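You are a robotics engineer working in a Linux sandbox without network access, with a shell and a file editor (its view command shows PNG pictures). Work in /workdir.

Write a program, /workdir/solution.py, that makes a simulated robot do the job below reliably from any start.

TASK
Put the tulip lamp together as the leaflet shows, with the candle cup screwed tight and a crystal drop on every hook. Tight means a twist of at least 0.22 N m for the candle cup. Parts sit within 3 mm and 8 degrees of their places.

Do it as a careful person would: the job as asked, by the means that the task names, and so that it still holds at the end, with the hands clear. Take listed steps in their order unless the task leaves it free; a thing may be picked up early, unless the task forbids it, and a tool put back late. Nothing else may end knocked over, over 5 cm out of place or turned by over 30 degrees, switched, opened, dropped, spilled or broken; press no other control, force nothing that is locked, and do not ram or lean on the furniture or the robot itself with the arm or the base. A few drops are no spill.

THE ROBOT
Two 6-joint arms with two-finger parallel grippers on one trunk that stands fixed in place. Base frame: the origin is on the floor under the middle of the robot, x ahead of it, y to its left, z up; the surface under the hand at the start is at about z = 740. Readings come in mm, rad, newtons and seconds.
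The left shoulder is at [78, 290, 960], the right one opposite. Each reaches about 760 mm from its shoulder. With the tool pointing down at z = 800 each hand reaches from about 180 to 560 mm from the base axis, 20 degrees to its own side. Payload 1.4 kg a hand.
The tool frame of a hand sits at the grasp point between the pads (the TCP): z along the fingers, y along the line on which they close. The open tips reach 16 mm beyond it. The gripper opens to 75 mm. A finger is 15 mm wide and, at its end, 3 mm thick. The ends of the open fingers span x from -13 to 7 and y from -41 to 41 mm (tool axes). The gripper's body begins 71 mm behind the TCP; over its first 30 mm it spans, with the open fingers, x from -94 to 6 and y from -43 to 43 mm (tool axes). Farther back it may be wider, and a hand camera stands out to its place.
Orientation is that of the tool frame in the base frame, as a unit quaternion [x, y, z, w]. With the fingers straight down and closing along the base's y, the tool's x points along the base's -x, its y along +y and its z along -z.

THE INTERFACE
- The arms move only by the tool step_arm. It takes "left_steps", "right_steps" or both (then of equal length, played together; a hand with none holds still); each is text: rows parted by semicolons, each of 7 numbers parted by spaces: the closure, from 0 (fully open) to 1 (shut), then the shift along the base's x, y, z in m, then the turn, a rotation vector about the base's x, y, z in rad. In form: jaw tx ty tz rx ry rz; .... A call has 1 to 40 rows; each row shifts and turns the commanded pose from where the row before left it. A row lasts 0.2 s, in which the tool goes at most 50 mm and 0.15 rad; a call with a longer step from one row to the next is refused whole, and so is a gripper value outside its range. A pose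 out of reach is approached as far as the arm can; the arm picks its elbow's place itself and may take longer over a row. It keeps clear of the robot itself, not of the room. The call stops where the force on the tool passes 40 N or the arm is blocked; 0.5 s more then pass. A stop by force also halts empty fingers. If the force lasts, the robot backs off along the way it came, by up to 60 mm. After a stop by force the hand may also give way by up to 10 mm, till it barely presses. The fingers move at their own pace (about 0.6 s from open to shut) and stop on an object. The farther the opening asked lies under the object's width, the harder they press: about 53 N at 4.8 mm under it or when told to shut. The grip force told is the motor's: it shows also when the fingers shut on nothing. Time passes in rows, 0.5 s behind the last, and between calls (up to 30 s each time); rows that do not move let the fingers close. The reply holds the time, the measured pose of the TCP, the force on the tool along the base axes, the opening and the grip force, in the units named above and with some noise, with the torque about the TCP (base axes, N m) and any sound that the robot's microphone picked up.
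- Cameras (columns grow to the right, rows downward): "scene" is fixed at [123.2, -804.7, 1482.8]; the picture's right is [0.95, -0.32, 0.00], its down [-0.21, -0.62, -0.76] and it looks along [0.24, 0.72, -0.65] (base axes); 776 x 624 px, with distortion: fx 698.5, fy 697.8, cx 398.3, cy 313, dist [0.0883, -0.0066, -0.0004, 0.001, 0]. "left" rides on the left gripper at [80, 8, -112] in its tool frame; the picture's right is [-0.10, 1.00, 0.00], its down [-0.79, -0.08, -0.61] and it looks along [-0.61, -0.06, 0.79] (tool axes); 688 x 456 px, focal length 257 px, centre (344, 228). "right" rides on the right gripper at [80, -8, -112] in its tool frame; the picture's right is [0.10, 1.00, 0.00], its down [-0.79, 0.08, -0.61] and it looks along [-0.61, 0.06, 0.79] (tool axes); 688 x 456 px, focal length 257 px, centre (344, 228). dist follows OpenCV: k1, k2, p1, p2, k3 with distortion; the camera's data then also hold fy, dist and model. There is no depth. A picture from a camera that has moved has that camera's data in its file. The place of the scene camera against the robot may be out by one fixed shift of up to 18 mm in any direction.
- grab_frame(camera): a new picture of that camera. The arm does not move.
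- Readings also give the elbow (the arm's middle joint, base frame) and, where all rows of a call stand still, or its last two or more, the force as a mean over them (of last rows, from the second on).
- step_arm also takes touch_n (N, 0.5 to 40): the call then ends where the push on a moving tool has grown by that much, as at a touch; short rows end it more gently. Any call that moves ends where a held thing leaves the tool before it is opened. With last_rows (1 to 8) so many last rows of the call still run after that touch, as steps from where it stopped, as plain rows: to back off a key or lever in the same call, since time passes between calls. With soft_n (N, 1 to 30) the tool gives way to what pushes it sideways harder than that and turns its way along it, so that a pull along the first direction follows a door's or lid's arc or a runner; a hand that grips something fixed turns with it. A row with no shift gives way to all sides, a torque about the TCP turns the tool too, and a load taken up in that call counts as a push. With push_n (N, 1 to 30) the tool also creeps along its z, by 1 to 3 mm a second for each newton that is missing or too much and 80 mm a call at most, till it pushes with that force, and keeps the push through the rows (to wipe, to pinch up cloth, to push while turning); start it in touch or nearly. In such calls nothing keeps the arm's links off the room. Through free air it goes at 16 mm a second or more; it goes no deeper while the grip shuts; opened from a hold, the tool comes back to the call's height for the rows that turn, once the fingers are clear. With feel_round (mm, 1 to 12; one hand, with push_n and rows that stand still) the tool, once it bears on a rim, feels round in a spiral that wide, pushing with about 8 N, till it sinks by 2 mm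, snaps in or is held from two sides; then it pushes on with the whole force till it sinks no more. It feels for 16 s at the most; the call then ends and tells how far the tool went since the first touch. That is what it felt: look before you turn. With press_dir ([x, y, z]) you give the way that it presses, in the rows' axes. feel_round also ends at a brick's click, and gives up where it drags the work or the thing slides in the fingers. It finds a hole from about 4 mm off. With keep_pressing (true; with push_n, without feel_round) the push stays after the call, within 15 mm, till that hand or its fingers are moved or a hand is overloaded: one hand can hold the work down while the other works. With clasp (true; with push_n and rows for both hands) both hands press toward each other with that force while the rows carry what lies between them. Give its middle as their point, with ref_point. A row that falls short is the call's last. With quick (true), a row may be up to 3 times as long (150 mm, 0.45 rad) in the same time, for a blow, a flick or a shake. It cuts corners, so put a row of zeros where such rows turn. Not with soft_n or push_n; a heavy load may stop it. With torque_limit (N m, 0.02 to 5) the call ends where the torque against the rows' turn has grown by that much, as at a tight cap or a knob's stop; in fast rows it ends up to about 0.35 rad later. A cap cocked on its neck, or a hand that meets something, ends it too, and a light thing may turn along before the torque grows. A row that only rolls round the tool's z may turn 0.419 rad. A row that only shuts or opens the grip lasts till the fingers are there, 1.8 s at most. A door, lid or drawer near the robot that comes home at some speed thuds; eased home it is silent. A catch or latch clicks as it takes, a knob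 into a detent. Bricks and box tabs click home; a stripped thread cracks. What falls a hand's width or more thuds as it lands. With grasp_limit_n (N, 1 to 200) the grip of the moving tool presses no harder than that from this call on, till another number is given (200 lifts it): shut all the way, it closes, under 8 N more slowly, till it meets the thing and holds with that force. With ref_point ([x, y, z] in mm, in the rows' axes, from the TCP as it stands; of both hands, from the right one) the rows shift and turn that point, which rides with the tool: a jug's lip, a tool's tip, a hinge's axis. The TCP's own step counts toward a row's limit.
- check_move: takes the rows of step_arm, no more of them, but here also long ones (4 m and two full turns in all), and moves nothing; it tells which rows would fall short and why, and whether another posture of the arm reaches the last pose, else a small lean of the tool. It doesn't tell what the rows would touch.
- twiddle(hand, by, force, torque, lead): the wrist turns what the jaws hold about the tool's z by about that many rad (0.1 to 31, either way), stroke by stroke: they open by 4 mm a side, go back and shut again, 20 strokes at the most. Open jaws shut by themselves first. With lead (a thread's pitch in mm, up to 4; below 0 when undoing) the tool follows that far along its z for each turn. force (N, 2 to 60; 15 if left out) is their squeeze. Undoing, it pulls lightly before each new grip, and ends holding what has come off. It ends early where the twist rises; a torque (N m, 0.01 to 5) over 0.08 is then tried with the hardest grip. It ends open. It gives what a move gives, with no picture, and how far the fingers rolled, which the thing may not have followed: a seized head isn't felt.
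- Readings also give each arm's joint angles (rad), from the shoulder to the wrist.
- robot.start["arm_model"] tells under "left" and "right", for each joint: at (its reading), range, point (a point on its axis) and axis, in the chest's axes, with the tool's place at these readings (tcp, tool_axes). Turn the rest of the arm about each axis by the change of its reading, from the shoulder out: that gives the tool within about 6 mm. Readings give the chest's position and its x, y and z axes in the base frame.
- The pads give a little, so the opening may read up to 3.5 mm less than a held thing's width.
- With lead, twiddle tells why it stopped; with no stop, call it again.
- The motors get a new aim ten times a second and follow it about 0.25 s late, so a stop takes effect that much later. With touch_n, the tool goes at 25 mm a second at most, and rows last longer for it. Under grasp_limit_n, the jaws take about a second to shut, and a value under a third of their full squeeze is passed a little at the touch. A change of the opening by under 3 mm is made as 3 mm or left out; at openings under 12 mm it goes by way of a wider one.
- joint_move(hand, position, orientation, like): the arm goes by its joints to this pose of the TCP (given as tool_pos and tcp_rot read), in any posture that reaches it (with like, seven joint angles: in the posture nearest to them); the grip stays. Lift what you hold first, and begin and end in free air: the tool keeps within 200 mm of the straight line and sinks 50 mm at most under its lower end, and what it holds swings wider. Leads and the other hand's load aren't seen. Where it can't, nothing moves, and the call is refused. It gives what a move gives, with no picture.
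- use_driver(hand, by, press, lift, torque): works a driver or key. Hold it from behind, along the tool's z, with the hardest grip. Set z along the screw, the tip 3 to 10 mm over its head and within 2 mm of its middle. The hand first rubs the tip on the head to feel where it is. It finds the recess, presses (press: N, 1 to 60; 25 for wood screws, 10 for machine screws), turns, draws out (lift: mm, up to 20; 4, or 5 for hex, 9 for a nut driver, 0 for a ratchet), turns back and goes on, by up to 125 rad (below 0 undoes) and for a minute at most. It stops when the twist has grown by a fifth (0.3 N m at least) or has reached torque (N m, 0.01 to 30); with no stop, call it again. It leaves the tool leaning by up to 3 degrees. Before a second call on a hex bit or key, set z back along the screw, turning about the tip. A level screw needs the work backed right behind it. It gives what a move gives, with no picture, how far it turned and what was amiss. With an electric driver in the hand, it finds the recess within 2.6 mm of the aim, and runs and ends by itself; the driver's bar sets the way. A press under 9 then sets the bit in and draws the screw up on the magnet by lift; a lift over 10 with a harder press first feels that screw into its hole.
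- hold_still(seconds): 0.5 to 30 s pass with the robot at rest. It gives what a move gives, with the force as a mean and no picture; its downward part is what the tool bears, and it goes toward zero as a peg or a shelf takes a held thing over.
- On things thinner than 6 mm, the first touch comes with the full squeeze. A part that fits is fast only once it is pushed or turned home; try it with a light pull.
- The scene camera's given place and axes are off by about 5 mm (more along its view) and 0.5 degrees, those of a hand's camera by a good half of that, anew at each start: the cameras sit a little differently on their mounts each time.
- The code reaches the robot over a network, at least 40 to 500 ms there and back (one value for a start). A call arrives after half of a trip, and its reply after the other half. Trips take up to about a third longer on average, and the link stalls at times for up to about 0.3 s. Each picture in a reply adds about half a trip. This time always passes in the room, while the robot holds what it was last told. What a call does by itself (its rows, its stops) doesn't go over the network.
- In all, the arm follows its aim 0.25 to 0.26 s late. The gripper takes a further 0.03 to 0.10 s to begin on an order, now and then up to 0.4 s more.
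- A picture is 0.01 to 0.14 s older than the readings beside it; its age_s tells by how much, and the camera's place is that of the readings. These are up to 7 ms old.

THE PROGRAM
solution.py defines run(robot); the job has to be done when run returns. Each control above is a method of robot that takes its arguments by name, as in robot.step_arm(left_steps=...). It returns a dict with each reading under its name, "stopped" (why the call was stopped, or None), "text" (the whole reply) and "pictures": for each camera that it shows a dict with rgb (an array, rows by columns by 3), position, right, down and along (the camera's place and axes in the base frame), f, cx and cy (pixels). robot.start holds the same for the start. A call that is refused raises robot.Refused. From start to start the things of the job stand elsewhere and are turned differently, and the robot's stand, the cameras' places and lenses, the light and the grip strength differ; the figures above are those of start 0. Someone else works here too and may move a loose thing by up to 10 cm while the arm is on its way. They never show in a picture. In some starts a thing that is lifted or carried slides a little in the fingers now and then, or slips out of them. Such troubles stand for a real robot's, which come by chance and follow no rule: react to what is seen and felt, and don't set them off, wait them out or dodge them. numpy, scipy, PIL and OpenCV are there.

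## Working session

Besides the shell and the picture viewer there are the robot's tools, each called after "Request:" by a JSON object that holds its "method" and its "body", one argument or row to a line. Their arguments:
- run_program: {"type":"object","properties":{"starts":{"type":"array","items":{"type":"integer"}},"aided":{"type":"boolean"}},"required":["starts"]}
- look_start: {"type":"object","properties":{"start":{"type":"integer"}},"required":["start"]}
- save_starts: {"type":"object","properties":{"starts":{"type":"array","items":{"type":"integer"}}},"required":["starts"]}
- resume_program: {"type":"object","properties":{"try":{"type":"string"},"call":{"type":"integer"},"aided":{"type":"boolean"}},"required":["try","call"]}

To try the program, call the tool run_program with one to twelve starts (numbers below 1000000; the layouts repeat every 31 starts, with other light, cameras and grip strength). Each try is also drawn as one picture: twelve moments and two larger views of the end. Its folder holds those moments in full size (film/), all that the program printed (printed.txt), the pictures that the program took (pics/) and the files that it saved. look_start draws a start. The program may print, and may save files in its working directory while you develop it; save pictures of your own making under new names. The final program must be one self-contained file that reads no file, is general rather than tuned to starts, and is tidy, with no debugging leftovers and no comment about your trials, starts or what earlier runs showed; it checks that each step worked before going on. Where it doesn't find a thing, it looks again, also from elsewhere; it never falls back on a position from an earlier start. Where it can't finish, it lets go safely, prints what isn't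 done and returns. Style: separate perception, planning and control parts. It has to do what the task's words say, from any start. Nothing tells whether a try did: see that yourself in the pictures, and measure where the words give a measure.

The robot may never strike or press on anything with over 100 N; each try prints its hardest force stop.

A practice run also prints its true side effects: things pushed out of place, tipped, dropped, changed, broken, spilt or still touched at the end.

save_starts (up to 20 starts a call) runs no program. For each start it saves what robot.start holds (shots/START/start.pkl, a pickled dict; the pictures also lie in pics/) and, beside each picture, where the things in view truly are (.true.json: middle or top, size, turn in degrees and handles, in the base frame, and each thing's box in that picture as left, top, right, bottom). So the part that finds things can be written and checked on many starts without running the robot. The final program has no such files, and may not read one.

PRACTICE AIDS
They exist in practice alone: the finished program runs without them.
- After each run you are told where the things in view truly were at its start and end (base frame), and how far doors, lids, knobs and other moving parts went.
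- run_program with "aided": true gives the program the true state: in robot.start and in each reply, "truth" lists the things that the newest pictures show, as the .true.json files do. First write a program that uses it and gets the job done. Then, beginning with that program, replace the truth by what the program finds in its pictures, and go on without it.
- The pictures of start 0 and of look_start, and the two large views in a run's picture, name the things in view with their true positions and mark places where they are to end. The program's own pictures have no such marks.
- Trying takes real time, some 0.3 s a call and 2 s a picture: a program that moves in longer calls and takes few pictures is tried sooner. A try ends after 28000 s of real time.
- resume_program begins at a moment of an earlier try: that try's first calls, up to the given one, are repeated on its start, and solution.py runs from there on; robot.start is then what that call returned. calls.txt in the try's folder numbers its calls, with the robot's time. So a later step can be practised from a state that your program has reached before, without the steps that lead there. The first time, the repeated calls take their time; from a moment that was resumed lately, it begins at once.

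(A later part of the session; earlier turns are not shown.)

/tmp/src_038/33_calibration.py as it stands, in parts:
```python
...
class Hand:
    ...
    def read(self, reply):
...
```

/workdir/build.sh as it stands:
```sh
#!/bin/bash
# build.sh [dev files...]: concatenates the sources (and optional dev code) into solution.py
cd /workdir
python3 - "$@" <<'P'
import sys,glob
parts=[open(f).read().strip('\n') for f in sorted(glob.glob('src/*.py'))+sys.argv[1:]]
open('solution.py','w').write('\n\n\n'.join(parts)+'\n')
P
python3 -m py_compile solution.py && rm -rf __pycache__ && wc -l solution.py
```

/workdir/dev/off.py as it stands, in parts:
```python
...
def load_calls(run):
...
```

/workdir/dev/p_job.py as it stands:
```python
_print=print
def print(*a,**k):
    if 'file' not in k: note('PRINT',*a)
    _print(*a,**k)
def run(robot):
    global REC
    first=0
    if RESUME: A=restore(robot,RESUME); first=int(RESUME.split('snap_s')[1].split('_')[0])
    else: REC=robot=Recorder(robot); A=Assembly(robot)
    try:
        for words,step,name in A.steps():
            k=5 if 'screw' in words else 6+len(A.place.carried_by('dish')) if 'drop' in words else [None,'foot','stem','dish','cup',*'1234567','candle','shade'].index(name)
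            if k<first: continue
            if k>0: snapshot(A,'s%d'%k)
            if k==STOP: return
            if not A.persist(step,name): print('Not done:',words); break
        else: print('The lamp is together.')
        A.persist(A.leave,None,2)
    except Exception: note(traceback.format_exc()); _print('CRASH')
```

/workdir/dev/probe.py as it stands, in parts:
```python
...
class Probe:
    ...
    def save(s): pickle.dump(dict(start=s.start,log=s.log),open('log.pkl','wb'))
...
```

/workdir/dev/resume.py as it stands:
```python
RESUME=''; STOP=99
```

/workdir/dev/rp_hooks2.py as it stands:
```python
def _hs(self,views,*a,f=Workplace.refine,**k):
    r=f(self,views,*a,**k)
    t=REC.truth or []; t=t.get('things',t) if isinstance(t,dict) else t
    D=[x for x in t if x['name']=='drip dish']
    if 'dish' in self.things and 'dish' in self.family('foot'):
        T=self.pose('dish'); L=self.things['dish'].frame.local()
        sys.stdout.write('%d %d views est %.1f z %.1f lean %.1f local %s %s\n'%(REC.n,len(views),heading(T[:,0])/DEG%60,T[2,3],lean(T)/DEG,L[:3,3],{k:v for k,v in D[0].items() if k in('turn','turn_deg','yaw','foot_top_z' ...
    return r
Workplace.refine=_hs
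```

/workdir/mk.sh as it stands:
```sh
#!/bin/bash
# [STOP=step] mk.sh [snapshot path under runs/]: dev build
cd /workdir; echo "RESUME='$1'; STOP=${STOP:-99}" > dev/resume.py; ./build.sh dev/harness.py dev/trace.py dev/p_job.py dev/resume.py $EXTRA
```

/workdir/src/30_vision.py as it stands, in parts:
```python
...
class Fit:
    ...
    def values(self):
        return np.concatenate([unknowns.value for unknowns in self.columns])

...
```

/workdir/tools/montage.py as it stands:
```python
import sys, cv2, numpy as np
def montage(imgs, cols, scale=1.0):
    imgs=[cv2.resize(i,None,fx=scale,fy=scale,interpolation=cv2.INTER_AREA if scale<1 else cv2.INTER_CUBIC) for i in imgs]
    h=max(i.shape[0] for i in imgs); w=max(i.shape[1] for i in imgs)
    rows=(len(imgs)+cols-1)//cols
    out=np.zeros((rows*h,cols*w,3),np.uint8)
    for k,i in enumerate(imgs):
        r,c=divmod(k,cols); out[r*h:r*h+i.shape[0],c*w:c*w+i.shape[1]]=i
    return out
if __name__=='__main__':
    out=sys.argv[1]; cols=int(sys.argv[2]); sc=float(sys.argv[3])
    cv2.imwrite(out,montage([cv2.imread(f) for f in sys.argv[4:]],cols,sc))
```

View /workdir/view/m.png

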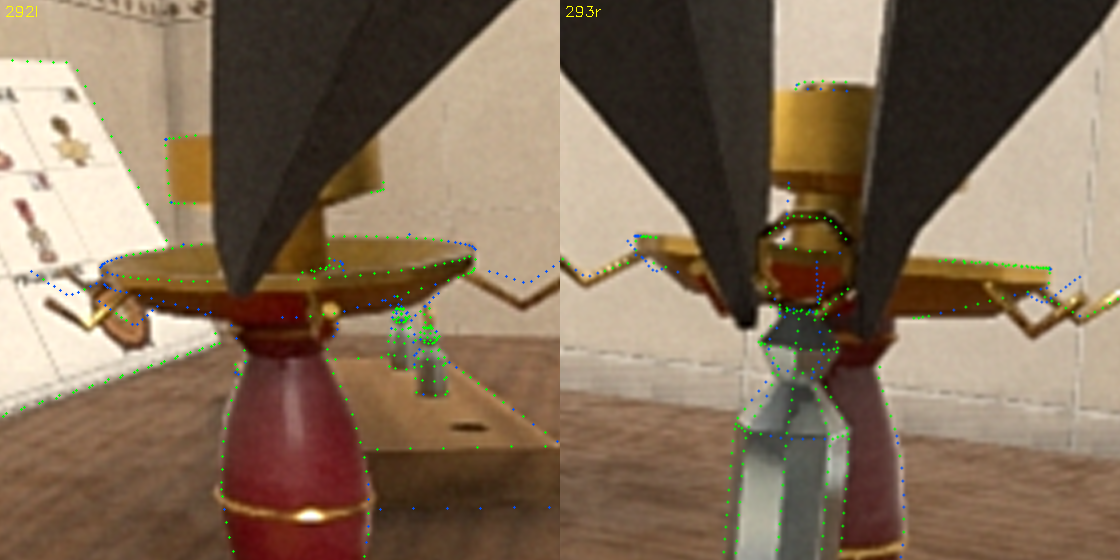

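```bash
cd /workdir && ls runs/039_start3/snap*; EXTRA=dev/p_drop.py ./mk.sh; PATCH=dev/rp_hooks2.py NEW=1 timeout 500 python3 dev/replay.py 039_start3 230 293 2>&1 | grep -v follow | cut -c1-200 | tail -70
```

```text
runs/039_start3/snap_s1_41.pkl
runs/039_start3/snap_s2_90.pkl
runs/039_start3/snap_s3_149.pkl
runs/039_start3/snap_s4_194.pkl
runs/039_start3/snap_s5_223.pkl
runs/039_start3/snap_s6_275.pkl
2930 solution.py
229 1 views est 59.4 z 868.7 lean 0.6 local [  0.4   0.1 128.7] {'yaw': 59.0, 'tilt': 0, 'foot_top_z': [870.0, 884.0]}
234 1 views est 57.9 z 868.8 lean 0.6 local [  0.4   0.1 128.8] {'yaw': 58.0, 'tilt': 0, 'foot_top_z': [870.0, 884.0]}
240 1 views est 55.7 z 868.9 lean 0.6 local [  0.3   0.1 128.9] {'yaw': 56.0, 'tilt': 0, 'foot_top_z': [870.0, 884.0]}
246 1 views est 52.6 z 868.9 lean 0.6 local [  0.3   0.  128.9] {'yaw': 53.0, 'tilt': 0, 'foot_top_z': [870.0, 884.0]}
252 1 views est 48.1 z 868.9 lean 0.6 local [  0.3   0.  128.9] {'yaw': 48.0, 'tilt': 0, 'foot_top_z': [870.0, 884.0]}
258 1 views est 41.7 z 869.0 lean 0.6 local [  0.3   0.  129. ] {'yaw': 42.0, 'tilt': 0, 'foot_top_z': [870.0, 884.0]}
264 1 views est 5.3 z 868.9 lean 0.6 local [  0.3   0.1 128.9] {'yaw': -115.0, 'tilt': 0, 'foot_top_z': [870.0, 884.0]}
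274 1 views est 51.6 z 869.0 lean 0.6 local [  0.3   0.1 129. ] {'yaw': -129.0, 'tilt': 0, 'foot_top_z': [870.0, 884.0]}
278 1 views est 51.4 z 869.1 lean 0.7 local [  0.4   0.1 129.1] {'yaw': -129.0, 'tilt': 0, 'foot_top_z': [870.0, 884.0]}
280 1 views est 51.1 z 869.1 lean 0.7 local [  0.4   0.1 129.1] {'yaw': -129.0, 'tilt': 0, 'foot_top_z': [870.0, 884.0]}
287 1 views est 51.2 z 869.3 lean 0.7 local [  0.4   0.1 129.3] {'yaw': -129.0, 'tilt': 0, 'foot_top_z': [870.0, 884.0]}
287 1 views est 51.2 z 869.4 lean 0.7 local [  0.4   0.2 129.4] {'yaw': -129.0, 'tilt': 0, 'foot_top_z': [870.0, 884.0]}
289 1 views est 51.3 z 869.4 lean 0.7 local [  0.4   0.2 129.4] {'yaw': -129.0, 'tilt': 0, 'foot_top_z': [870.0, 884.0]}
 223     0s    1c screw_cup
 223     0s    1c  get_round_cup 3.67
 223     0s    1c   turning ('right', 'tilt 15 start 500 stroke 210')
 223     0s    1c   approach foot Pick(right,tilt15,az0) [..4]
 224   400s    1c    jaws R (75,) -> 74.9
 224   400s    1c    park L [..36]
 227   408s    2c    look R fo:70/588 di:68/172 st:21/14 cu:76/229 ho:60/70 | cup[ -0.8   1.  143. ] lean0.4 TRUE c[0. 0.] z144.0 t0 ft0
 229   411s    2c    look R fo:65/744 di:69/206 st:13/46 cu:66/284 ho:69/71 | cup[ -0.8   1.  143.3] lean0.3 TRUE c[0. 0.] z144.0 t0 ft0
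 230   413s    2c    trim R 1.49
 231   414s    2c  jaws R (0,) -> 53.8
 232   423s    2c  twist 0.05
 232   423s    2c  release_cup R 0.00
 233   424s    2c   jaws R (75,) -> 74.9
 237   436s    4c  jaws R (0,) -> 54.2
 238   445s    4c  twist 0.06
 238   445s    4c  release_cup R 0.00
 239   446s    4c   jaws R (75,) -> 74.9
 243   458s    6c  jaws R (0,) -> 54.2
 244   467s    6c  twist 0.07
 244   467s    6c  release_cup R 0.00
 245   468s    6c   jaws R (75,) -> 74.9
 249   481s    7c  jaws R (0,) -> 53.8
 250   489s    7c  twist 0.05
 250   489s    7c  release_cup R 0.00
 251   490s    7c   jaws R (75,) -> 74.9
 255   502s    9c  jaws R (0,) -> 53.8
 256   511s    9c  twist 0.09
 256   511s    9c  release_cup R 0.00
 257   512s    9c   jaws R (75,) -> 74.9
 261   524s   11c  jaws R (0,) -> 53.4
 262   532s   11c  twist 0.22
 262   532s   11c  release_cup R 0.00
 263   534s   11c   jaws R (75,) -> 74.9
 265   541s   12c  tighten R 7.81 5.06 0.07
 266   543s   12c   jaws R (0,) -> 53.4
 268   546s   12c   twist 0.26
 269   548s   12c   twist 0.34
 270   550s   12c   twist 0.5
 271   553s   12c   twist 0.62
 272   554s   12c   release_cup R 0.00
 273   555s   12c    jaws R (75,) -> 74.9
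 275   558s   22c hang drop 4
 275   558s   22c  make_handy drop 4
 275   558s   38c  turn_lamp 0.00
 275   558s   38c  pick_up drop 4
 275   558s   41c   approach drop 4 Pick(right,tilt55,az0) [..1]
 276   589s   41c    jaws R (30,) -> 29.6
 278   595s   42c    look R fo:53/348 ra:70/911 dr4:81/159 dr5:79/154 ho:48/37 | cup[ -0.7   1.1 139.9] lean0.3 TRUE c[0. 0.] z140.0 t0 ft0
 280   598s   43c    look R fo:49/350 ra:70/985 dr4:73/181 dr5:79/177 dr6:72/153 ho:58/34 | cup[ -0.7   1.1 140. ] lean0.3 TRUE c[0. 0.] z140.0 t0 ft0
 281   600s   43c    trim R 1.01
 282   602s   43c   jaws R (0, 25) -> 14.4
 283   604s   43c LETTING FALL drop 4 [ 413.9 -295.6  773.9]
 287   608s   44c    search_in_hand INHAND drop 4 True 0.34
 287   608s   44c   look R fo:50/378 ra:70/825 dr4:75/182 dr5:77/181 dr6:69/154 ho:38/42 | drop 4 eye r268.4 side-120.8 z-59.7 lean2.3 c[ -20.2 -267.5] z5.5 TRUE c[ -23. -270.] z6.0 t0 ft0
 289   612s   45c   look R fo:54/392 ra:74/721 dr4:75/273 dr5:80/179 dr6:69/153 ho:48/44 | drop 4 eye r268.6 side-121.3 z-28.6 lean1.3 c[ -22.2 -268.1] z36.8 TRUE c[ -24. -270.] z37.0 t0 ft0
 290   617s   45c  watch R arr Way0.0
```

```bash
cd /workdir; ls runs/039_start4/film | head -20; tools/ev 039_start11 470 110 | cut -c1-200
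```

```text
00_0s.png
01_33s.png
02_109s.png
03_143s.png
04_208s.png
05_305s.png
06_433s.png
07_716s.png
08_863s.png
09_1022s.png
10_1178s.png
11_1261s.png
 470  look LR fo:68/2552 di:75/1862 st:62/169 dr1:80/384 dr2:73/372 dr3:78/285 dr4:78/154 dr5:78/186 dr6:80/272 
 470 fit candle
 470   make_handy candle
 470   pick_up candle
 470    approach candle Pick(left,tilt65,az0) [..1]
 473     look L  
 475     look L sh:59/181 
 480 REPLY step_arm stopped in row 5 (left hand): the held thing left the tool; the commanded pose is now the measured one | left joints allow a turn about the tool's z of: [1.571, -0.698] stopped in 
 481 REPLY joint_move stopped (left hand): the held thing left the tool; the commanded pose is now the measured one | stopped (left hand): the held thing left the tool; the commanded pose is now the m
 481 PRINT Trouble: the candle slipped out
 481 recover candle
 485  seek candle
 490    search candle True [821.  17.]
 490   relocate candle True [821.  17. 747.]
 495 fit candle
 495   make_handy candle
 495    !! make_handy the candle is out of reach
 495 PRINT Trouble: the candle is out of reach
 495 recover candle
 497  seek candle
 502    search candle False 
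 502   relocate candle False [822.  18. 747.]
 502   views_from [..4]
 519    search candle True [623.  51.]
 519   relocate candle True [623.  51. 751.]
 524 fit candle
 524   make_handy candle
 524    pick_up shade [..16]
 524     approach shade Pick(left,tilt24,az0) [..1]
 528      look L fo:75/292 sh:62/250 di:74/238 dr5:80/178 
 530      look L fo:73/350 sh:59/280 di:67/259 dr5:67/214 
 534 LETTING FALL shade [587.7  36.2 764.5]
 537    !! make_handy the shade slipped out
 537 PRINT Trouble: the shade slipped out
 537 recover candle
 540  seek candle
 545    search shade True [594.  35.]
 545   relocate shade True [594.  35. 740.]
 545    search candle True [630.  52.]
 545   relocate candle True [630.  52. 748.]
 545  seek shade
 549    search shade True [593.  33.]
 549   relocate shade True [593.  33. 740.]
 554 fit candle
 554   make_handy candle
 554    !! make_handy the candle is out of reach
 554 PRINT Trouble: the candle is out of reach
 554 recover candle
 556  seek candle
 561    search candle True [628.  47.]
 561   relocate candle True [628.  47. 746.]
 561  seek shade
 565    search shade True [593.  33.]
 565   relocate shade True [593.  33. 740.]
 570 fit candle
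 570   make_handy candle
 570    pick_up shade [..16]
 570     approach shade Pick(left,tilt24,az0) [..1]
 574      look L fo:67/281 sh:59/248 di:65/236 dr5:70/182 
 576      look L fo:70/317 sh:59/278 di:66/264 dr5:67/227 
 580     look L fo:72/307 sh:64/232 di:69/253 dr5:73/210 | shade[200.1  -0.4  27.3] lean2.8 TRUE c[198.   4.] z22.0 t3 ft0
 580    set_down shade L
 582     look L sh:65/229 | shade[ 81.3 251.8  29.8] lean0.2 TRUE c[ 78. 253.] z27.0 t1 ft0
 584     let_go L None [..6]
 588     look L sh:67/245 le:30/24 
 588    !! make_handy the candle is out of reach
 588 PRINT Trouble: the candle is out of reach
 588 recover candle
 590  seek candle
 595    search candle True [624.  52.]
 595   relocate candle True [624.  52. 750.]
 595  seek shade
 600    search shade True [472. 287.]
 600   relocate shade True [472. 287. 740.]
 605 fit candle
 605   make_handy candle
 605    pick_up candle [..26]
 605     approach candle Pick(left,tilt132,az0) [..1]
 608      look L  
 610      look L  
 615     look L ca:87/76 | candle[231.6  18.9  61.4] lean89.8 TRUE c[261.  48.] z48.0 t90 ft0
 615    set_down candle L
 618     look L fo:61/607 sh:55/187 di:65/444 ca:98/77 dr4:59/154 dr5:69/266 | candle[ 41.7 127.3  29.3] lean87.2 TRUE c[ 79. 128.] z18.0 t87 ft0
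 620     let_go L None [..6]
 624     look L fo:60/958 sh:59/196 di:64/726 dr4:60/342 dr5:71/245 
 624   pick_up candle
 624    approach candle Pick(left,tilt90,az0) [..1]
 627     look L fo:73/719 sh:43/260 di:78/492 dr5:78/268 
 629     look L fo:68/383 sh:26/224 di:66/169 
 633    look L fo:76/677 sh:44/256 di:79/448 st:28/37 ca:94/79 dr5:77/265 | candle[ 42.9 129.1  56. ] lean89.7 TRUE c[ 81. 130.] z45.0 t90 ft0
 635   watch L [..4] Way0.0
 636  enter candle L 2.09
 638   look LR fo:69/923 di:70/505 st:18/33 cu:78/319 ca:78/158 | candle[  1.3  -1.8 195.1] lean0.9 TRUE c[ 2. -2.] z196.0 t1 ft0
 641   look LR fo:66/1015 di:69/600 st:12/33 cu:70/316 ca:84/155 | candle[  1.3  -1.2 186.3] lean0.3 TRUE c[ 2. -1.] z188.0 t0 ft0
 647   look LR fo:63/1204 di:65/764 st:12/34 cu:67/340 ca:86/135
 651   look LR fo:60/1331 di:58/935 st:10/39 cu:72/293 ca:86/96
 652  let_go L foot [..6]
 657  look LR fo:66/1508 di:65/982 st:21/64 cu:78/268 dr3:79/165 dr6:69/155
 657 fit shade
 657   make_handy shade
 657   pick_up shade
 657    approach shade Pick(left,tilt28,az33) [..1]
 661     look L sh:71/218
 663     look L sh:71/234
 668    look L sh:72/192 | shade[ 81.4 253.3  31.5] lean2.2 TRUE c[ 77. 254.] z28.0 t3 ft0
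 669   watch L [..4] Way0.0
 670  enter shade L -2.09
 672   look LR fo:72/1751 sh:69/246 di:75/1273 cu:69/205 dr1:78/162 dr2:85/186 dr3:79/241 dr4:79/187 | shade[ -4.6   0.6 254.6] lean0.4 TRUE c[-3.  1.] z255.0 t0 ft0
 675   look LR fo:72/1702 sh:66/292 di:75/1280 dr1:79/162 dr2:84/175 dr3:78/252 dr4:81/204 | shade[ -0.7   2.  181.6] lean0.5 TRUE c[0. 2.] z181.0 t1 ft0
 682   look LR fo:73/1701 sh:71/290 di:76/1277 cu:62/152 dr1:79/162 dr2:83/175 dr3:79/252 dr4:79/204 | shade[  0.5   0.3 182.1] lean0.5 TRUE c[2. 1.] z182.0 t1 ft0
```

```bash
cd /workdir && awk '$1>=470 && $1<=490' runs/039_start11/log.txt | cut -c1-220; head -3 runs/039_start11/log.txt | cut -c1-300; python3 - <<'P'
exec(open('/workdir/dev/off.py').read())
for n,name,a,r in load_calls('runs/039_start11'):
    if name=='grab_frame' and 470<n<602:
        t=r['truth']; t=t.get('things',t) if isinstance(t,dict) else t
        c=[(x['centre'],x['tilt'],x['yaw']) for x in t if x['name']=='stub candle']
        if c: print(n,round(r['clock']),c)
P
```

```text
 470  1114s  377c  look LR fo:68/2552 di:75/1862 st:62/169 dr1:80/384 dr2:73/372 dr3:78/285 dr4:78/154 dr5:78/186 dr6:80/272 | drop 6 eye r58.0 side1.8 z0.6 lean2.2 c[ 51.5 -25.6] z61.6 TRUE c[ 52. -25.] z62.0 t2 ft0
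 470  1114s  377c fit candle
 470  1114s  377c  bring candle
 470  1114s  377c   make_handy candle
 470  1114s  377c   pick_up candle
 470  1114s  377c    approach candle Pick(left,tilt65,az0) [..1]
 471  1116s  377c     jaws L (48,) -> 48.0
 472  1124s  378c     follow L miss[ 0.5 -3.  -0.5] q[  5   8 -16  10   1   6] bias[ -5   3 -14  11  -1  -5] load[0 0 0 0] F[-2  0  0] 
 473  1124s  378c     look L  | drop 6 eye r58.0 side1.8 z0.6 lean2.2 c[ 51.5 -25.6] z61.6 TRUE c[ 52. -25.] z62.0 t2 ft0
 474  1127s  378c     follow L miss[-2.5 -0.5 -2.4] q[  1  -4  16 -10  -2   7] bias[-5  1 -9  7 -2 -3] load[0 0 0 0] F[-1  0  0] 
 475  1127s  378c     look L sh:59/181 | drop 6 eye r58.0 side1.8 z0.6 lean2.2 c[ 51.5 -25.6] z61.6 TRUE c[ 52. -25.] z62.0 t2 ft0
 476  1129s  378c     follow L miss[-3.2  0.1 -4. ] q[ 1  0  8  7 -1  0] bias[-4  1 -6 10 -2 -2] load[0 0 0 0] F[-4  0  0] 
 477  1130s  378c      nudge [12.   1.2] [ 0.  -0.4 -2.5 18.4  2.4 -1.2]
 478  1132s  378c      nudge [12.   0.6] [-0.5 -0.2 -0.3  6.9  0.1  0.4]
 478  1132s  378c     trim L 1.53
 479  1135s  378c    jaws L (0, 20) -> 19.2
 480  1137s  378c REPLY step_arm stopped in row 5 (left hand): the held thing left the tool; the commanded pose is now the measured one | left joints allow a turn about the tool's z of: [1.571, -0.698] stopped in row 5 (
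 481  1138s  378c REPLY joint_move stopped (left hand): the held thing left the tool; the commanded pose is now the measured one | stopped (left hand): the held thing left the tool; the commanded pose is now the measured
 481  1138s  378c     !! follow the candle slipped out
 481  1138s  378c    !! pick_up the candle slipped out
 481  1138s  378c   !! bring the candle slipped out
 481  1138s  378c  !! fit the candle slipped out
 481  1138s  378c PRINT Trouble: the candle slipped out
 481  1138s  378c recover candle
 481  1138s  378c  back_out
 482  1139s  378c   jaws L (48,) -> 47.8
 483  1142s  378c   follow L miss[1.  0.  4.6] q[ 0 -5 -8 10  1 -2] bias[-4 -1 -8 12 -3 -3] load[0 0 0 0] F[1 0 0] 
 484  1143s  378c   jaws R (30,) -> 29.6
 485  1146s  378c   follow R miss[3.5 0.2 5.6] q[-3 -9 -7 -2 -3 -4] bias[ -2   1 -11   3   0   1] load[0 0 0 0] F[0 1 1] 
 485  1146s  378c  seek candle
 486  1149s  378c   follow L miss[ 4.1 -1.5  6.3] q[  0   7 -34  14  -3  -3] bias[ -4   2 -14  17  -4  -4] load[0 0 0 0] F[-2  1 -1] 
 486  1149s  378c   park R
 487  1153s  378c    follow R miss[ 4.4 -0.4  0.9] q[ 10  14 -15  -1   6   6] bias[  2   6 -17   3   2   3] load[0 0 0 0] F[0 0 0] 
 490  1153s  381c    search candle True [821.  17.]
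 490  1153s  381c   relocate candle True [821.  17. 747.]
 490  1153s  381c  seek foot
   0     0s    0c survey
   1     2s    1c  jaws L (0,) -> 0.0
   2     3s    1c  jaws R (0,) -> 0.0Traceback (most recent call last):
  File "<stdin>", line 6, in <module>
KeyError: 'clock'
```

```bash
cd /workdir && grep -n "FALL" runs/039_start11/log.txt | cut -c1-250; python3 - <<'P'
exec(open('/workdir/dev/off.py').read())
for n,name,a,r in load_calls('runs/039_start11'):
    if 470<n<602:
        t=r.get('truth',[]); t=t.get('things',t) if isinstance(t,dict) else t
        c=[(x['centre'],x['tilt'],x['yaw']) for x in t if x['name']=='stub candle']
        if c and (name=='grab_frame' or n<484): print(n,name,c)
        if 478<n<482: print(r['text'][:900])
P
```

```text
5:   2     3s    1c FALL PLAN {'foot': [], 'stem': [1], 'dish': [], 'cup': [1], 'drop': [1, 1], 'candle': [1], 'shade': [1]}
67:  49   109s   35c LETTING FALL stem [458.8 -52.4 764. ]
182: 139   259s   61c LETTING FALL cup [375.5 436.  771.4]
314: 244   540s  124c LETTING FALL drop 6 [ 394.8 -291.7  775.5]
368: 288   655s  176c LETTING FALL drop 5 [ 396.7 -220.8  774.2]
682: 534  1251s  409c LETTING FALL shade [587.7  36.2 764.5]
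471 step_arm [([686.0, 76.0, 780.0], 0, 127.0)]
472 step_arm [([686.0, 76.0, 780.0], 0, 127.0)]
473 grab_frame [([686.0, 76.0, 780.0], 0, 127.0)]
474 step_arm [([686.0, 76.0, 780.0], 0, 127.0)]
475 grab_frame [([686.0, 76.0, 780.0], 0, 127.0)]
476 step_arm [([686.0, 76.0, 780.0], 0, 127.0)]
477 step_arm [([686.0, 76.0, 780.0], 0, 127.0)]
478 step_arm [([686.0, 76.0, 780.0], 0, 127.0)]
479 step_arm [([686.0, 76.0, 780.0], 1, 127.0)]
clock: 1134.8
left_tool_pos: [687.3, 82.8, 797.2]
left_tcp_rot: [0.44, 0.72, -0.275, 0.461]
left_wrist_force: [-0.8, 0.0, -0.4]
left_mean force: [-1.16, 0.0, -0.06]
left_moment: [-0.01, 0.02, -0.01]
left_opening: 19.2
left_gripper_force: 16.1
left_joint angles: [0.176, 1.309, 0.0, 0.81, 0.103, 0.775, -0.51]
left_elbow: [331.0, 252.2, 1029.1]
right_tool_pos: [396.9, -55.0, 872.9]
right_tcp_rot: [0.641, -0.594, -0.344, -0.343]
right_wrist_force: [1.6, -0.5, -0.3]
right_mean force: [0.72, -0.23, -0.16]
right_moment: [0.03, 0.04, 0.0]
right_opening: 29.6
right_gripper_force: 0.1
right_joint angles: [0.358, 0.387, 0.0, 2.012, 0.276, 0.632, -1.052]
right_elbow: [172.0, -258.0, 1204.0]
left joints allow a turn about the tool's z of: [1.571, -0.698]
chest position: [-0.1, 0.0, 959.8]
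chest axes: [[1.0, 0.0, 0.0], [0.0, 1.0, 0.0], [0.0, 0.0, 1.0]]
480 step_arm [([655.0, 80.0, 750.0], 90, 133.0)]
clock: 1136.9
left_tool_pos: [689.0, 82.8, 831.1]
left_tcp_rot: [0.441, 0.717, -0.273, 0.466]
left_wrist_force: [1.1, -0.6, -0.6]
left_moment: [-0.01, 0.0, 0.03]
left_opening: 7.4
left_gripper_force: 0.0
left_joint angles: [0.176, 1.246, 0.0, 0.803, 0.162, 0.775, -0.51]
left_elbow: [326.1, 252.9, 1044.1]
right_tool_pos: [396.9, -55.0, 872.9]
right_tcp_rot: [0.641, -0.594, -0.344, -0.343]
right_wrist_force: [0.3, -0.1, 0.6]
right_moment: [0.0, 0.0, 0.02]
right_opening: 29.6
right_gripper_force: 0.0
right_joint angles: [0.358, 0.387, 0.0, 2.012, 0.276, 0.632, -1.052]
right_elbow: [172.0, -258.0, 1204.0]
left joints allow a turn about the tool's z of: [1.571, -0.698]
chest position: [-0.1, 0.0, 959.8]
chest axes: [[1.0, 0.0, 0.0], [0.0, 1.0, 0.0], [0.0, 0.0, 1.0]]
stopped in row 5 (left hand): the held thing left the tool; the commanded pose is now the measured one
481 joint_move [([655.0, 80.0, 750.0], 90, 133.0)]
clock: 1137.6
left_tool_pos: [688.6, 82.2, 830.9]
left_tcp_rot: [0.441, 0.717, -0.274, 0.465]
left_wrist_force: [0.7, -0.4, -0.1]
left_moment: [0.0, -0.02, 0.03]
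left_opening: 0.0
left_gripper_force: 0.1
left_joint angles: [0.176, 1.246, 0.0, 0.803, 0.162, 0.775, -0.51]
left_elbow: [326.0, 252.2, 1043.9]
right_tool_pos: [396.8, -55.0, 872.7]
right_tcp_rot: [0.642, -0.593, -0.345, -0.343]
right_wrist_force: [-0.1, 0.8, -0.2]
right_moment: [0.03, 0.0, 0.0]
right_opening: 29.6
right_gripper_force: 0.0
right_joint angles: [0.358, 0.389, 0.0, 2.012, 0.276, 0.632, -1.052]
right_elbow: [172.0, -258.0, 1204.0]
chest position: [-0.1, 0.0, 959.8]
chest axes: [[1.0, 0.0, 0.0], [0.0, 1.0, 0.0], [0.0, 0.0, 1.0]]
stopped (left hand): the held thing left the tool; the commanded pose is now the measured one
482 step_arm [([655.0, 80.0, 750.0], 90, 133.0)]
483 step_arm [([655.0, 80.0, 750.0], 90, 133.0)]
488 grab_frame [([655.0, 80.0, 750.0], 90, 133.0)]
489 grab_frame [([655.0, 80.0, 750.0], 90, 133.0)]
490 grab_frame [([655.0, 80.0, 750.0], 90, 133.0)]
493 grab_frame [([655.0, 80.0, 750.0], 90, 133.0)]
494 grab_frame [([655.0, 80.0, 750.0], 90, 133.0)]
495 grab_frame [([655.0, 80.0, 750.0], 90, 133.0)]
500 grab_frame [([655.0, 80.0, 750.0], 90, 133.0)]
501 grab_frame [([655.0, 80.0, 750.0], 90, 133.0)]
502 grab_frame [([655.0, 80.0, 750.0], 90, 133.0)]
504 grab_frame [([655.0, 80.0, 750.0], 90, 133.0)]
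506 grab_frame [([655.0, 80.0, 750.0], 90, 133.0)]
508 grab_frame [([655.0, 80.0, 750.0], 90, 133.0)]
510 grab_frame [([655.0, 80.0, 750.0], 90, 133.0)]
512 grab_frame [([655.0, 80.0, 750.0], 90, 133.0)]
514 grab_frame [([655.0, 80.0, 750.0], 90, 133.0)]
516 grab_frame [([655.0, 80.0, 750.0], 90, 133.0)]
518 grab_frame [([655.0, 80.0, 750.0], 90, 133.0)]
519 grab_frame [([655.0, 80.0, 750.0], 90, 133.0)]
522 grab_frame [([655.0, 80.0, 750.0], 90, 133.0)]
523 grab_frame [([655.0, 80.0, 750.0], 90, 133.0)]
524 grab_frame [([655.0, 80.0, 750.0], 90, 133.0)]
528 grab_frame [([655.0, 80.0, 750.0], 90, 133.0)]
530 grab_frame [([655.0, 80.0, 750.0], 90, 133.0)]
543 grab_frame [([655.0, 80.0, 750.0], 90, 133.0)]
544 grab_frame [([655.0, 80.0, 750.0], 90, 133.0)]
545 grab_frame [([655.0, 80.0, 750.0], 90, 133.0)]
547 grab_frame [([655.0, 80.0, 750.0], 90, 133.0)]
548 grab_frame [([655.0, 80.0, 750.0], 90, 133.0)]
549 grab_frame [([655.0, 80.0, 750.0], 90, 133.0)]
552 grab_frame [([655.0, 80.0, 750.0], 90, 133.0)]
553 grab_frame [([655.0, 80.0, 750.0], 90, 133.0)]
554 grab_frame [([655.0, 80.0, 750.0], 90, 133.0)]
559 grab_frame [([655.0, 80.0, 750.0], 90, 133.0)]
560 grab_frame [([655.0, 80.0, 750.0], 90, 133.0)]
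561 grab_frame [([655.0, 80.0, 750.0], 90, 133.0)]
563 grab_frame [([655.0, 80.0, 750.0], 90, 133.0)]
564 grab_frame [([655.0, 80.0, 750.0], 90, 133.0)]
565 grab_frame [([655.0, 80.0, 750.0], 90, 133.0)]
568 grab_frame [([655.0, 80.0, 750.0], 90, 133.0)]
569 grab_frame [([655.0, 80.0, 750.0], 90, 133.0)]
570 grab_frame [([655.0, 80.0, 750.0], 90, 133.0)]
574 grab_frame [([655.0, 80.0, 750.0], 90, 133.0)]
576 grab_frame [([655.0, 80.0, 750.0], 90, 133.0)]
580 grab_frame [([655.0, 80.0, 750.0], 90, 133.0)]
582 grab_frame [([655.0, 80.0, 750.0], 90, 133.0)]
588 grab_frame [([655.0, 80.0, 750.0], 90, 133.0)]
593 grab_frame [([655.0, 80.0, 750.0], 90, 133.0)]
594 grab_frame [([655.0, 80.0, 750.0], 90, 133.0)]
595 grab_frame [([655.0, 80.0, 750.0], 90, 133.0)]
598 grab_frame [([655.0, 80.0, 750.0], 90, 133.0)]
599 grab_frame [([655.0, 80.0, 750.0], 90, 133.0)]
600 grab_frame [([655.0, 80.0, 750.0], 90, 133.0)]
```

```bash
cd /workdir && ls runs/039_start4 | grep -v snap; python3 - <<'P'
from PIL import Image
import glob
ims=[]
for s in (4,6,15):
    f=[x for x in glob.glob(f'/workdir/runs/039_start{s}/*.png')]
    im=Image.open(f[0]); print(f,im.size)
    ims.append(im)
P
```

```text
calls.pkl
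calls.txt
film
film.png
log.txt
overlays.pkl
pics
printed.txt
solution.py
['/workdir/runs/039_start4/film.png'] (1280, 1000)
['/workdir/runs/039_start6/film.png'] (1280, 1000)
['/workdir/runs/039_start15/film.png'] (1280, 1000)
```

```bash
cd /workdir && python3 - <<'P'
from PIL import Image
out=Image.new('RGB',(1280,1500))
for k,s in enumerate((4,6,15)):
    im=Image.open(f'/workdir/runs/039_start{s}/film.png'); out.paste(im.crop((0,500,1280,1000)),(0,500*k))
out.save('view/m.png')
P
```

```text
(no output)
```

View /workdir/view/m.png

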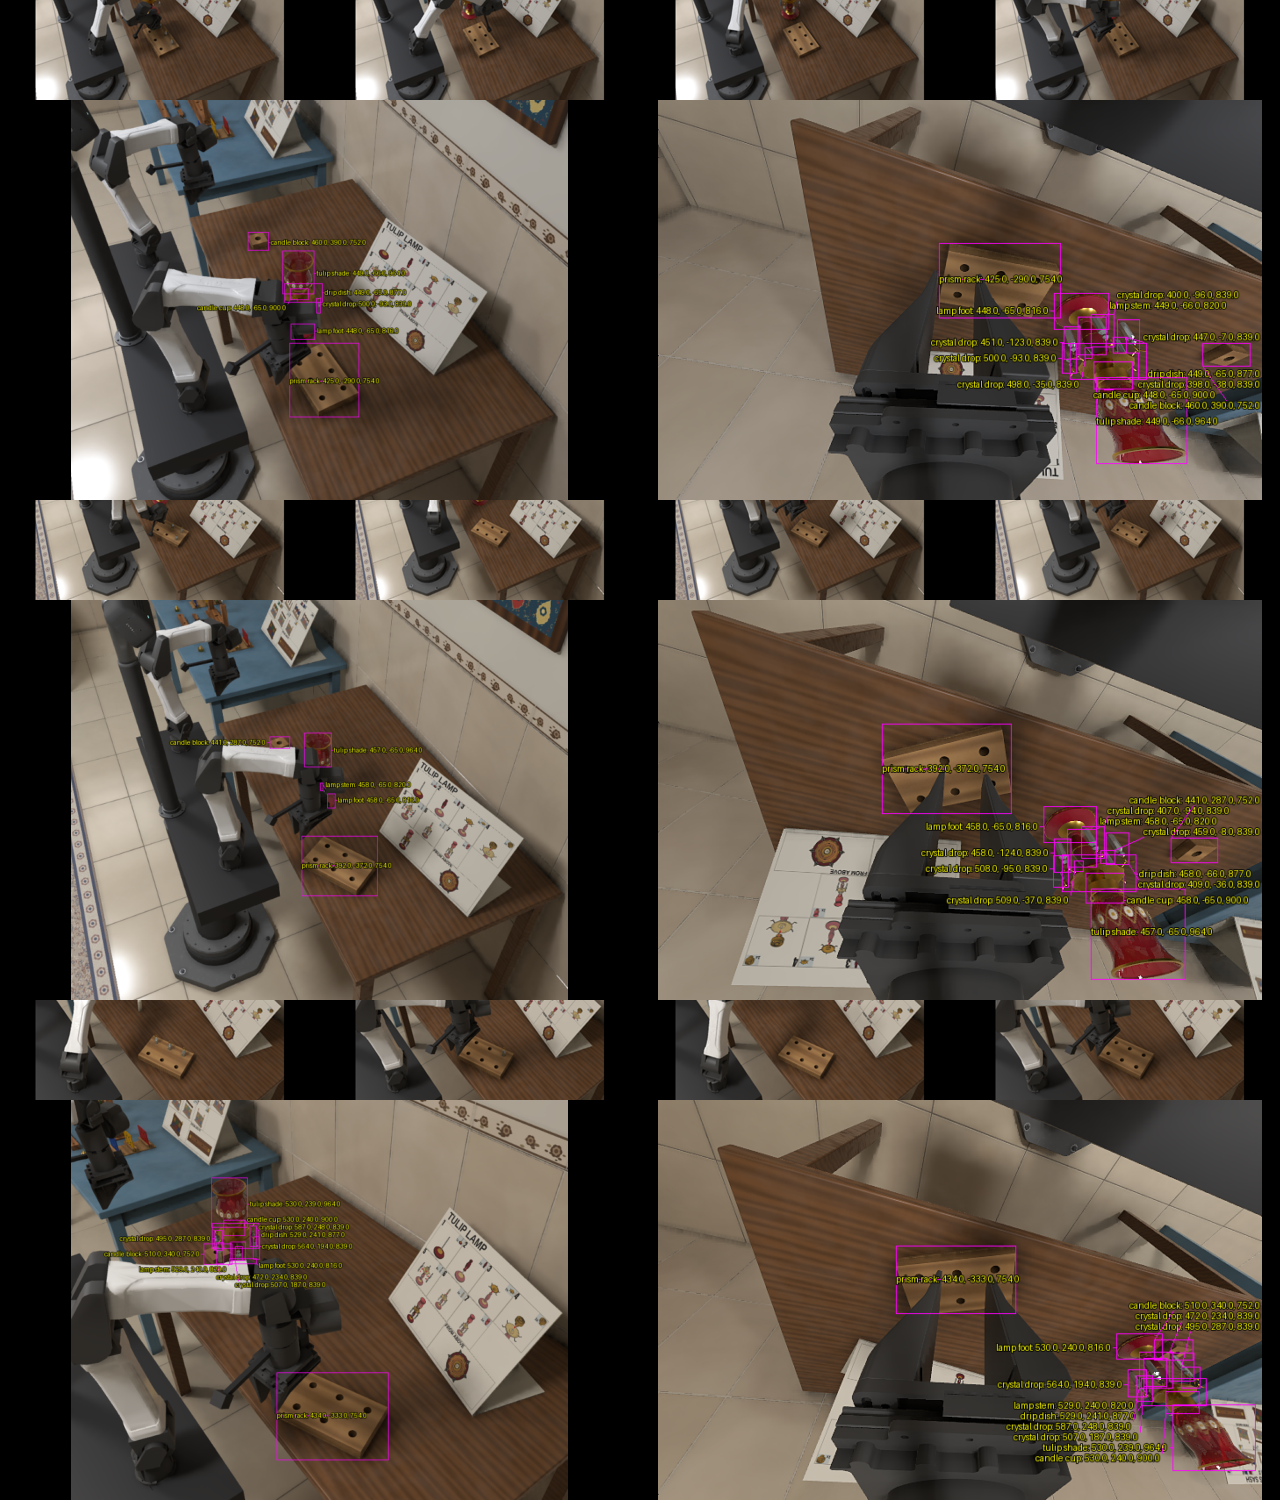

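```bash
cd /workdir && cat > tools/endstate <<'P'
#!/usr/bin/env python3
"endstate RUNPREFIX: from the truth of aided runs, the last seen place of each part against the foot; troubles"
import sys,glob,pickle,re,numpy as np
for run in sorted(glob.glob('/workdir/runs/'+sys.argv[1]+'*')):
    last={}; drops={}; n=0; foot=None
    try:
        f=open(run+'/calls.pkl','rb')
        while 1:
            n,name,a,r=pickle.load(f)
            if name!='grab_frame': continue
            t=r.get('truth',[]); t=t.get('things',t) if isinstance(t,dict) else t
            for x in t:
                if x['name']=='lamp foot': foot=x
            D=[x for x in t if x['name']=='drip dish']
            for x in t:
                d=np.array(x['centre'])-(foot['centre'][:2]+[0] if foot else 0)
                if x['name']=='crystal drop':
                    if D and abs(d[2]-839)<4: drops[round(((np.degrees(np.arctan2(d[1],d[0])))%360)/20)]=(n,round(float(np.hypot(*d[:2]))))
                else: last[x['name']]=(n,d,x['tilt'])
    except (EOFError,FileNotFoundError): pass
    s=' '.join('%s:%.0f/%.0f/%d'%(k.split()[1],np.hypot(*v[1][:2]),v[1][2],v[2]) for k,v in last.items() if k in('lamp stem','drip dish','candle cup','stub candle','tulip shade'))
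    late=sorted(v[1] for v in drops.values() if v[0]>n-45)
    log=open(run+'/log.txt').read()
    print(run.split('/')[-1],log.strip().split('\n')[-1][:18],s,'drops',late)
    print('    ',' | '.join(m.group(1)+' '+m.group(2) for m in re.finditer(r'^ *(\d+).*PRINT (.*)',log,re.M)), '| RETURNED'*('RETURNED' in log), '| CRASH'*('Traceback' in log))
P
chmod +x tools/endstate; tools/endstate 039 | cut -c1-200; ./mk.sh
```

```text
039_start11  697  1602s  507c  stem:1/820/180 dish:0/877/0 candle:0/943/0 shade:1/964/0 cup:0/900/0 drops [57, 58, 58, 58, 58, 59]
     52 Trouble: the stem slipped out | 142 Trouble: the cup slipped out | 481 Trouble: the candle slipped out | 495 Trouble: the candle is out of reach | 537 Trouble: the shade slipped out | 554 Trou
039_start15  701  1463s  251c  stem:1/820/180 dish:1/877/0 candle:1/943/0 shade:1/964/0 cup:0/900/0 drops [57, 58, 58, 58, 59, 59]
     51 Trouble: the stem slipped out | 102 Trouble: the stem doesn't sit in its place | 160 Trouble: the cup slipped out | 310 Trouble: the drop 5 slipped out | 340 Trouble: the drop 5 is out of reac
039_start3  432   900s  246c  stem:1/820/0 dish:1/877/0 candle:286/780/0 shade:352/801/0 cup:0/900/0 drops []
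     53 Trouble: the foot slipped out | 67 Trouble: the foot slipped out | 101 Trouble: the stem slipped out | 306 Trouble: the drop 4 doesn't hang on its hook | 337 Trouble: the drop 4 is out of reac
039_start4  561  1261s  359c  stem:1/820/0 dish:1/877/0 candle:1/943/0 shade:1/964/0 cup:0/900/0 drops [57, 57, 58, 58, 58, 59]
     51 Trouble: the stem slipped out | 111 Trouble: the dish slipped out | 468 Trouble: the candle doesn't sit in the hand as it should | 511 Trouble: the shade slipped out | 557 The lamp is together
039_start6  654  1468s  353c  stem:0/820/0 dish:1/877/0 candle:0/943/0 shade:1/964/0 cup:0/900/0 drops [57, 57, 58, 58, 59, 59]
     52 Trouble: the stem slipped out | 100 Trouble: the stem doesn't sit in its place | 188 Trouble: the cup slipped out | 297 Trouble: the drop 4 slipped out | 325 Trouble: the drop 4 slipped out | 
039_start9  887  1943s  506c  stem:1/820/0 dish:0/877/0 candle:0/943/0 shade:1/964/0 cup:0/900/0 drops [58, 58, 58, 58, 58, 59]
     51 Trouble: the stem slipped out | 144 Trouble: the cup slipped out | 167 Trouble: the cup slipped out | 286 Trouble: the drop 4 slipped out | 312 Trouble: the drop 4 slipped out | 324 Trouble: t
2909 solution.py
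```

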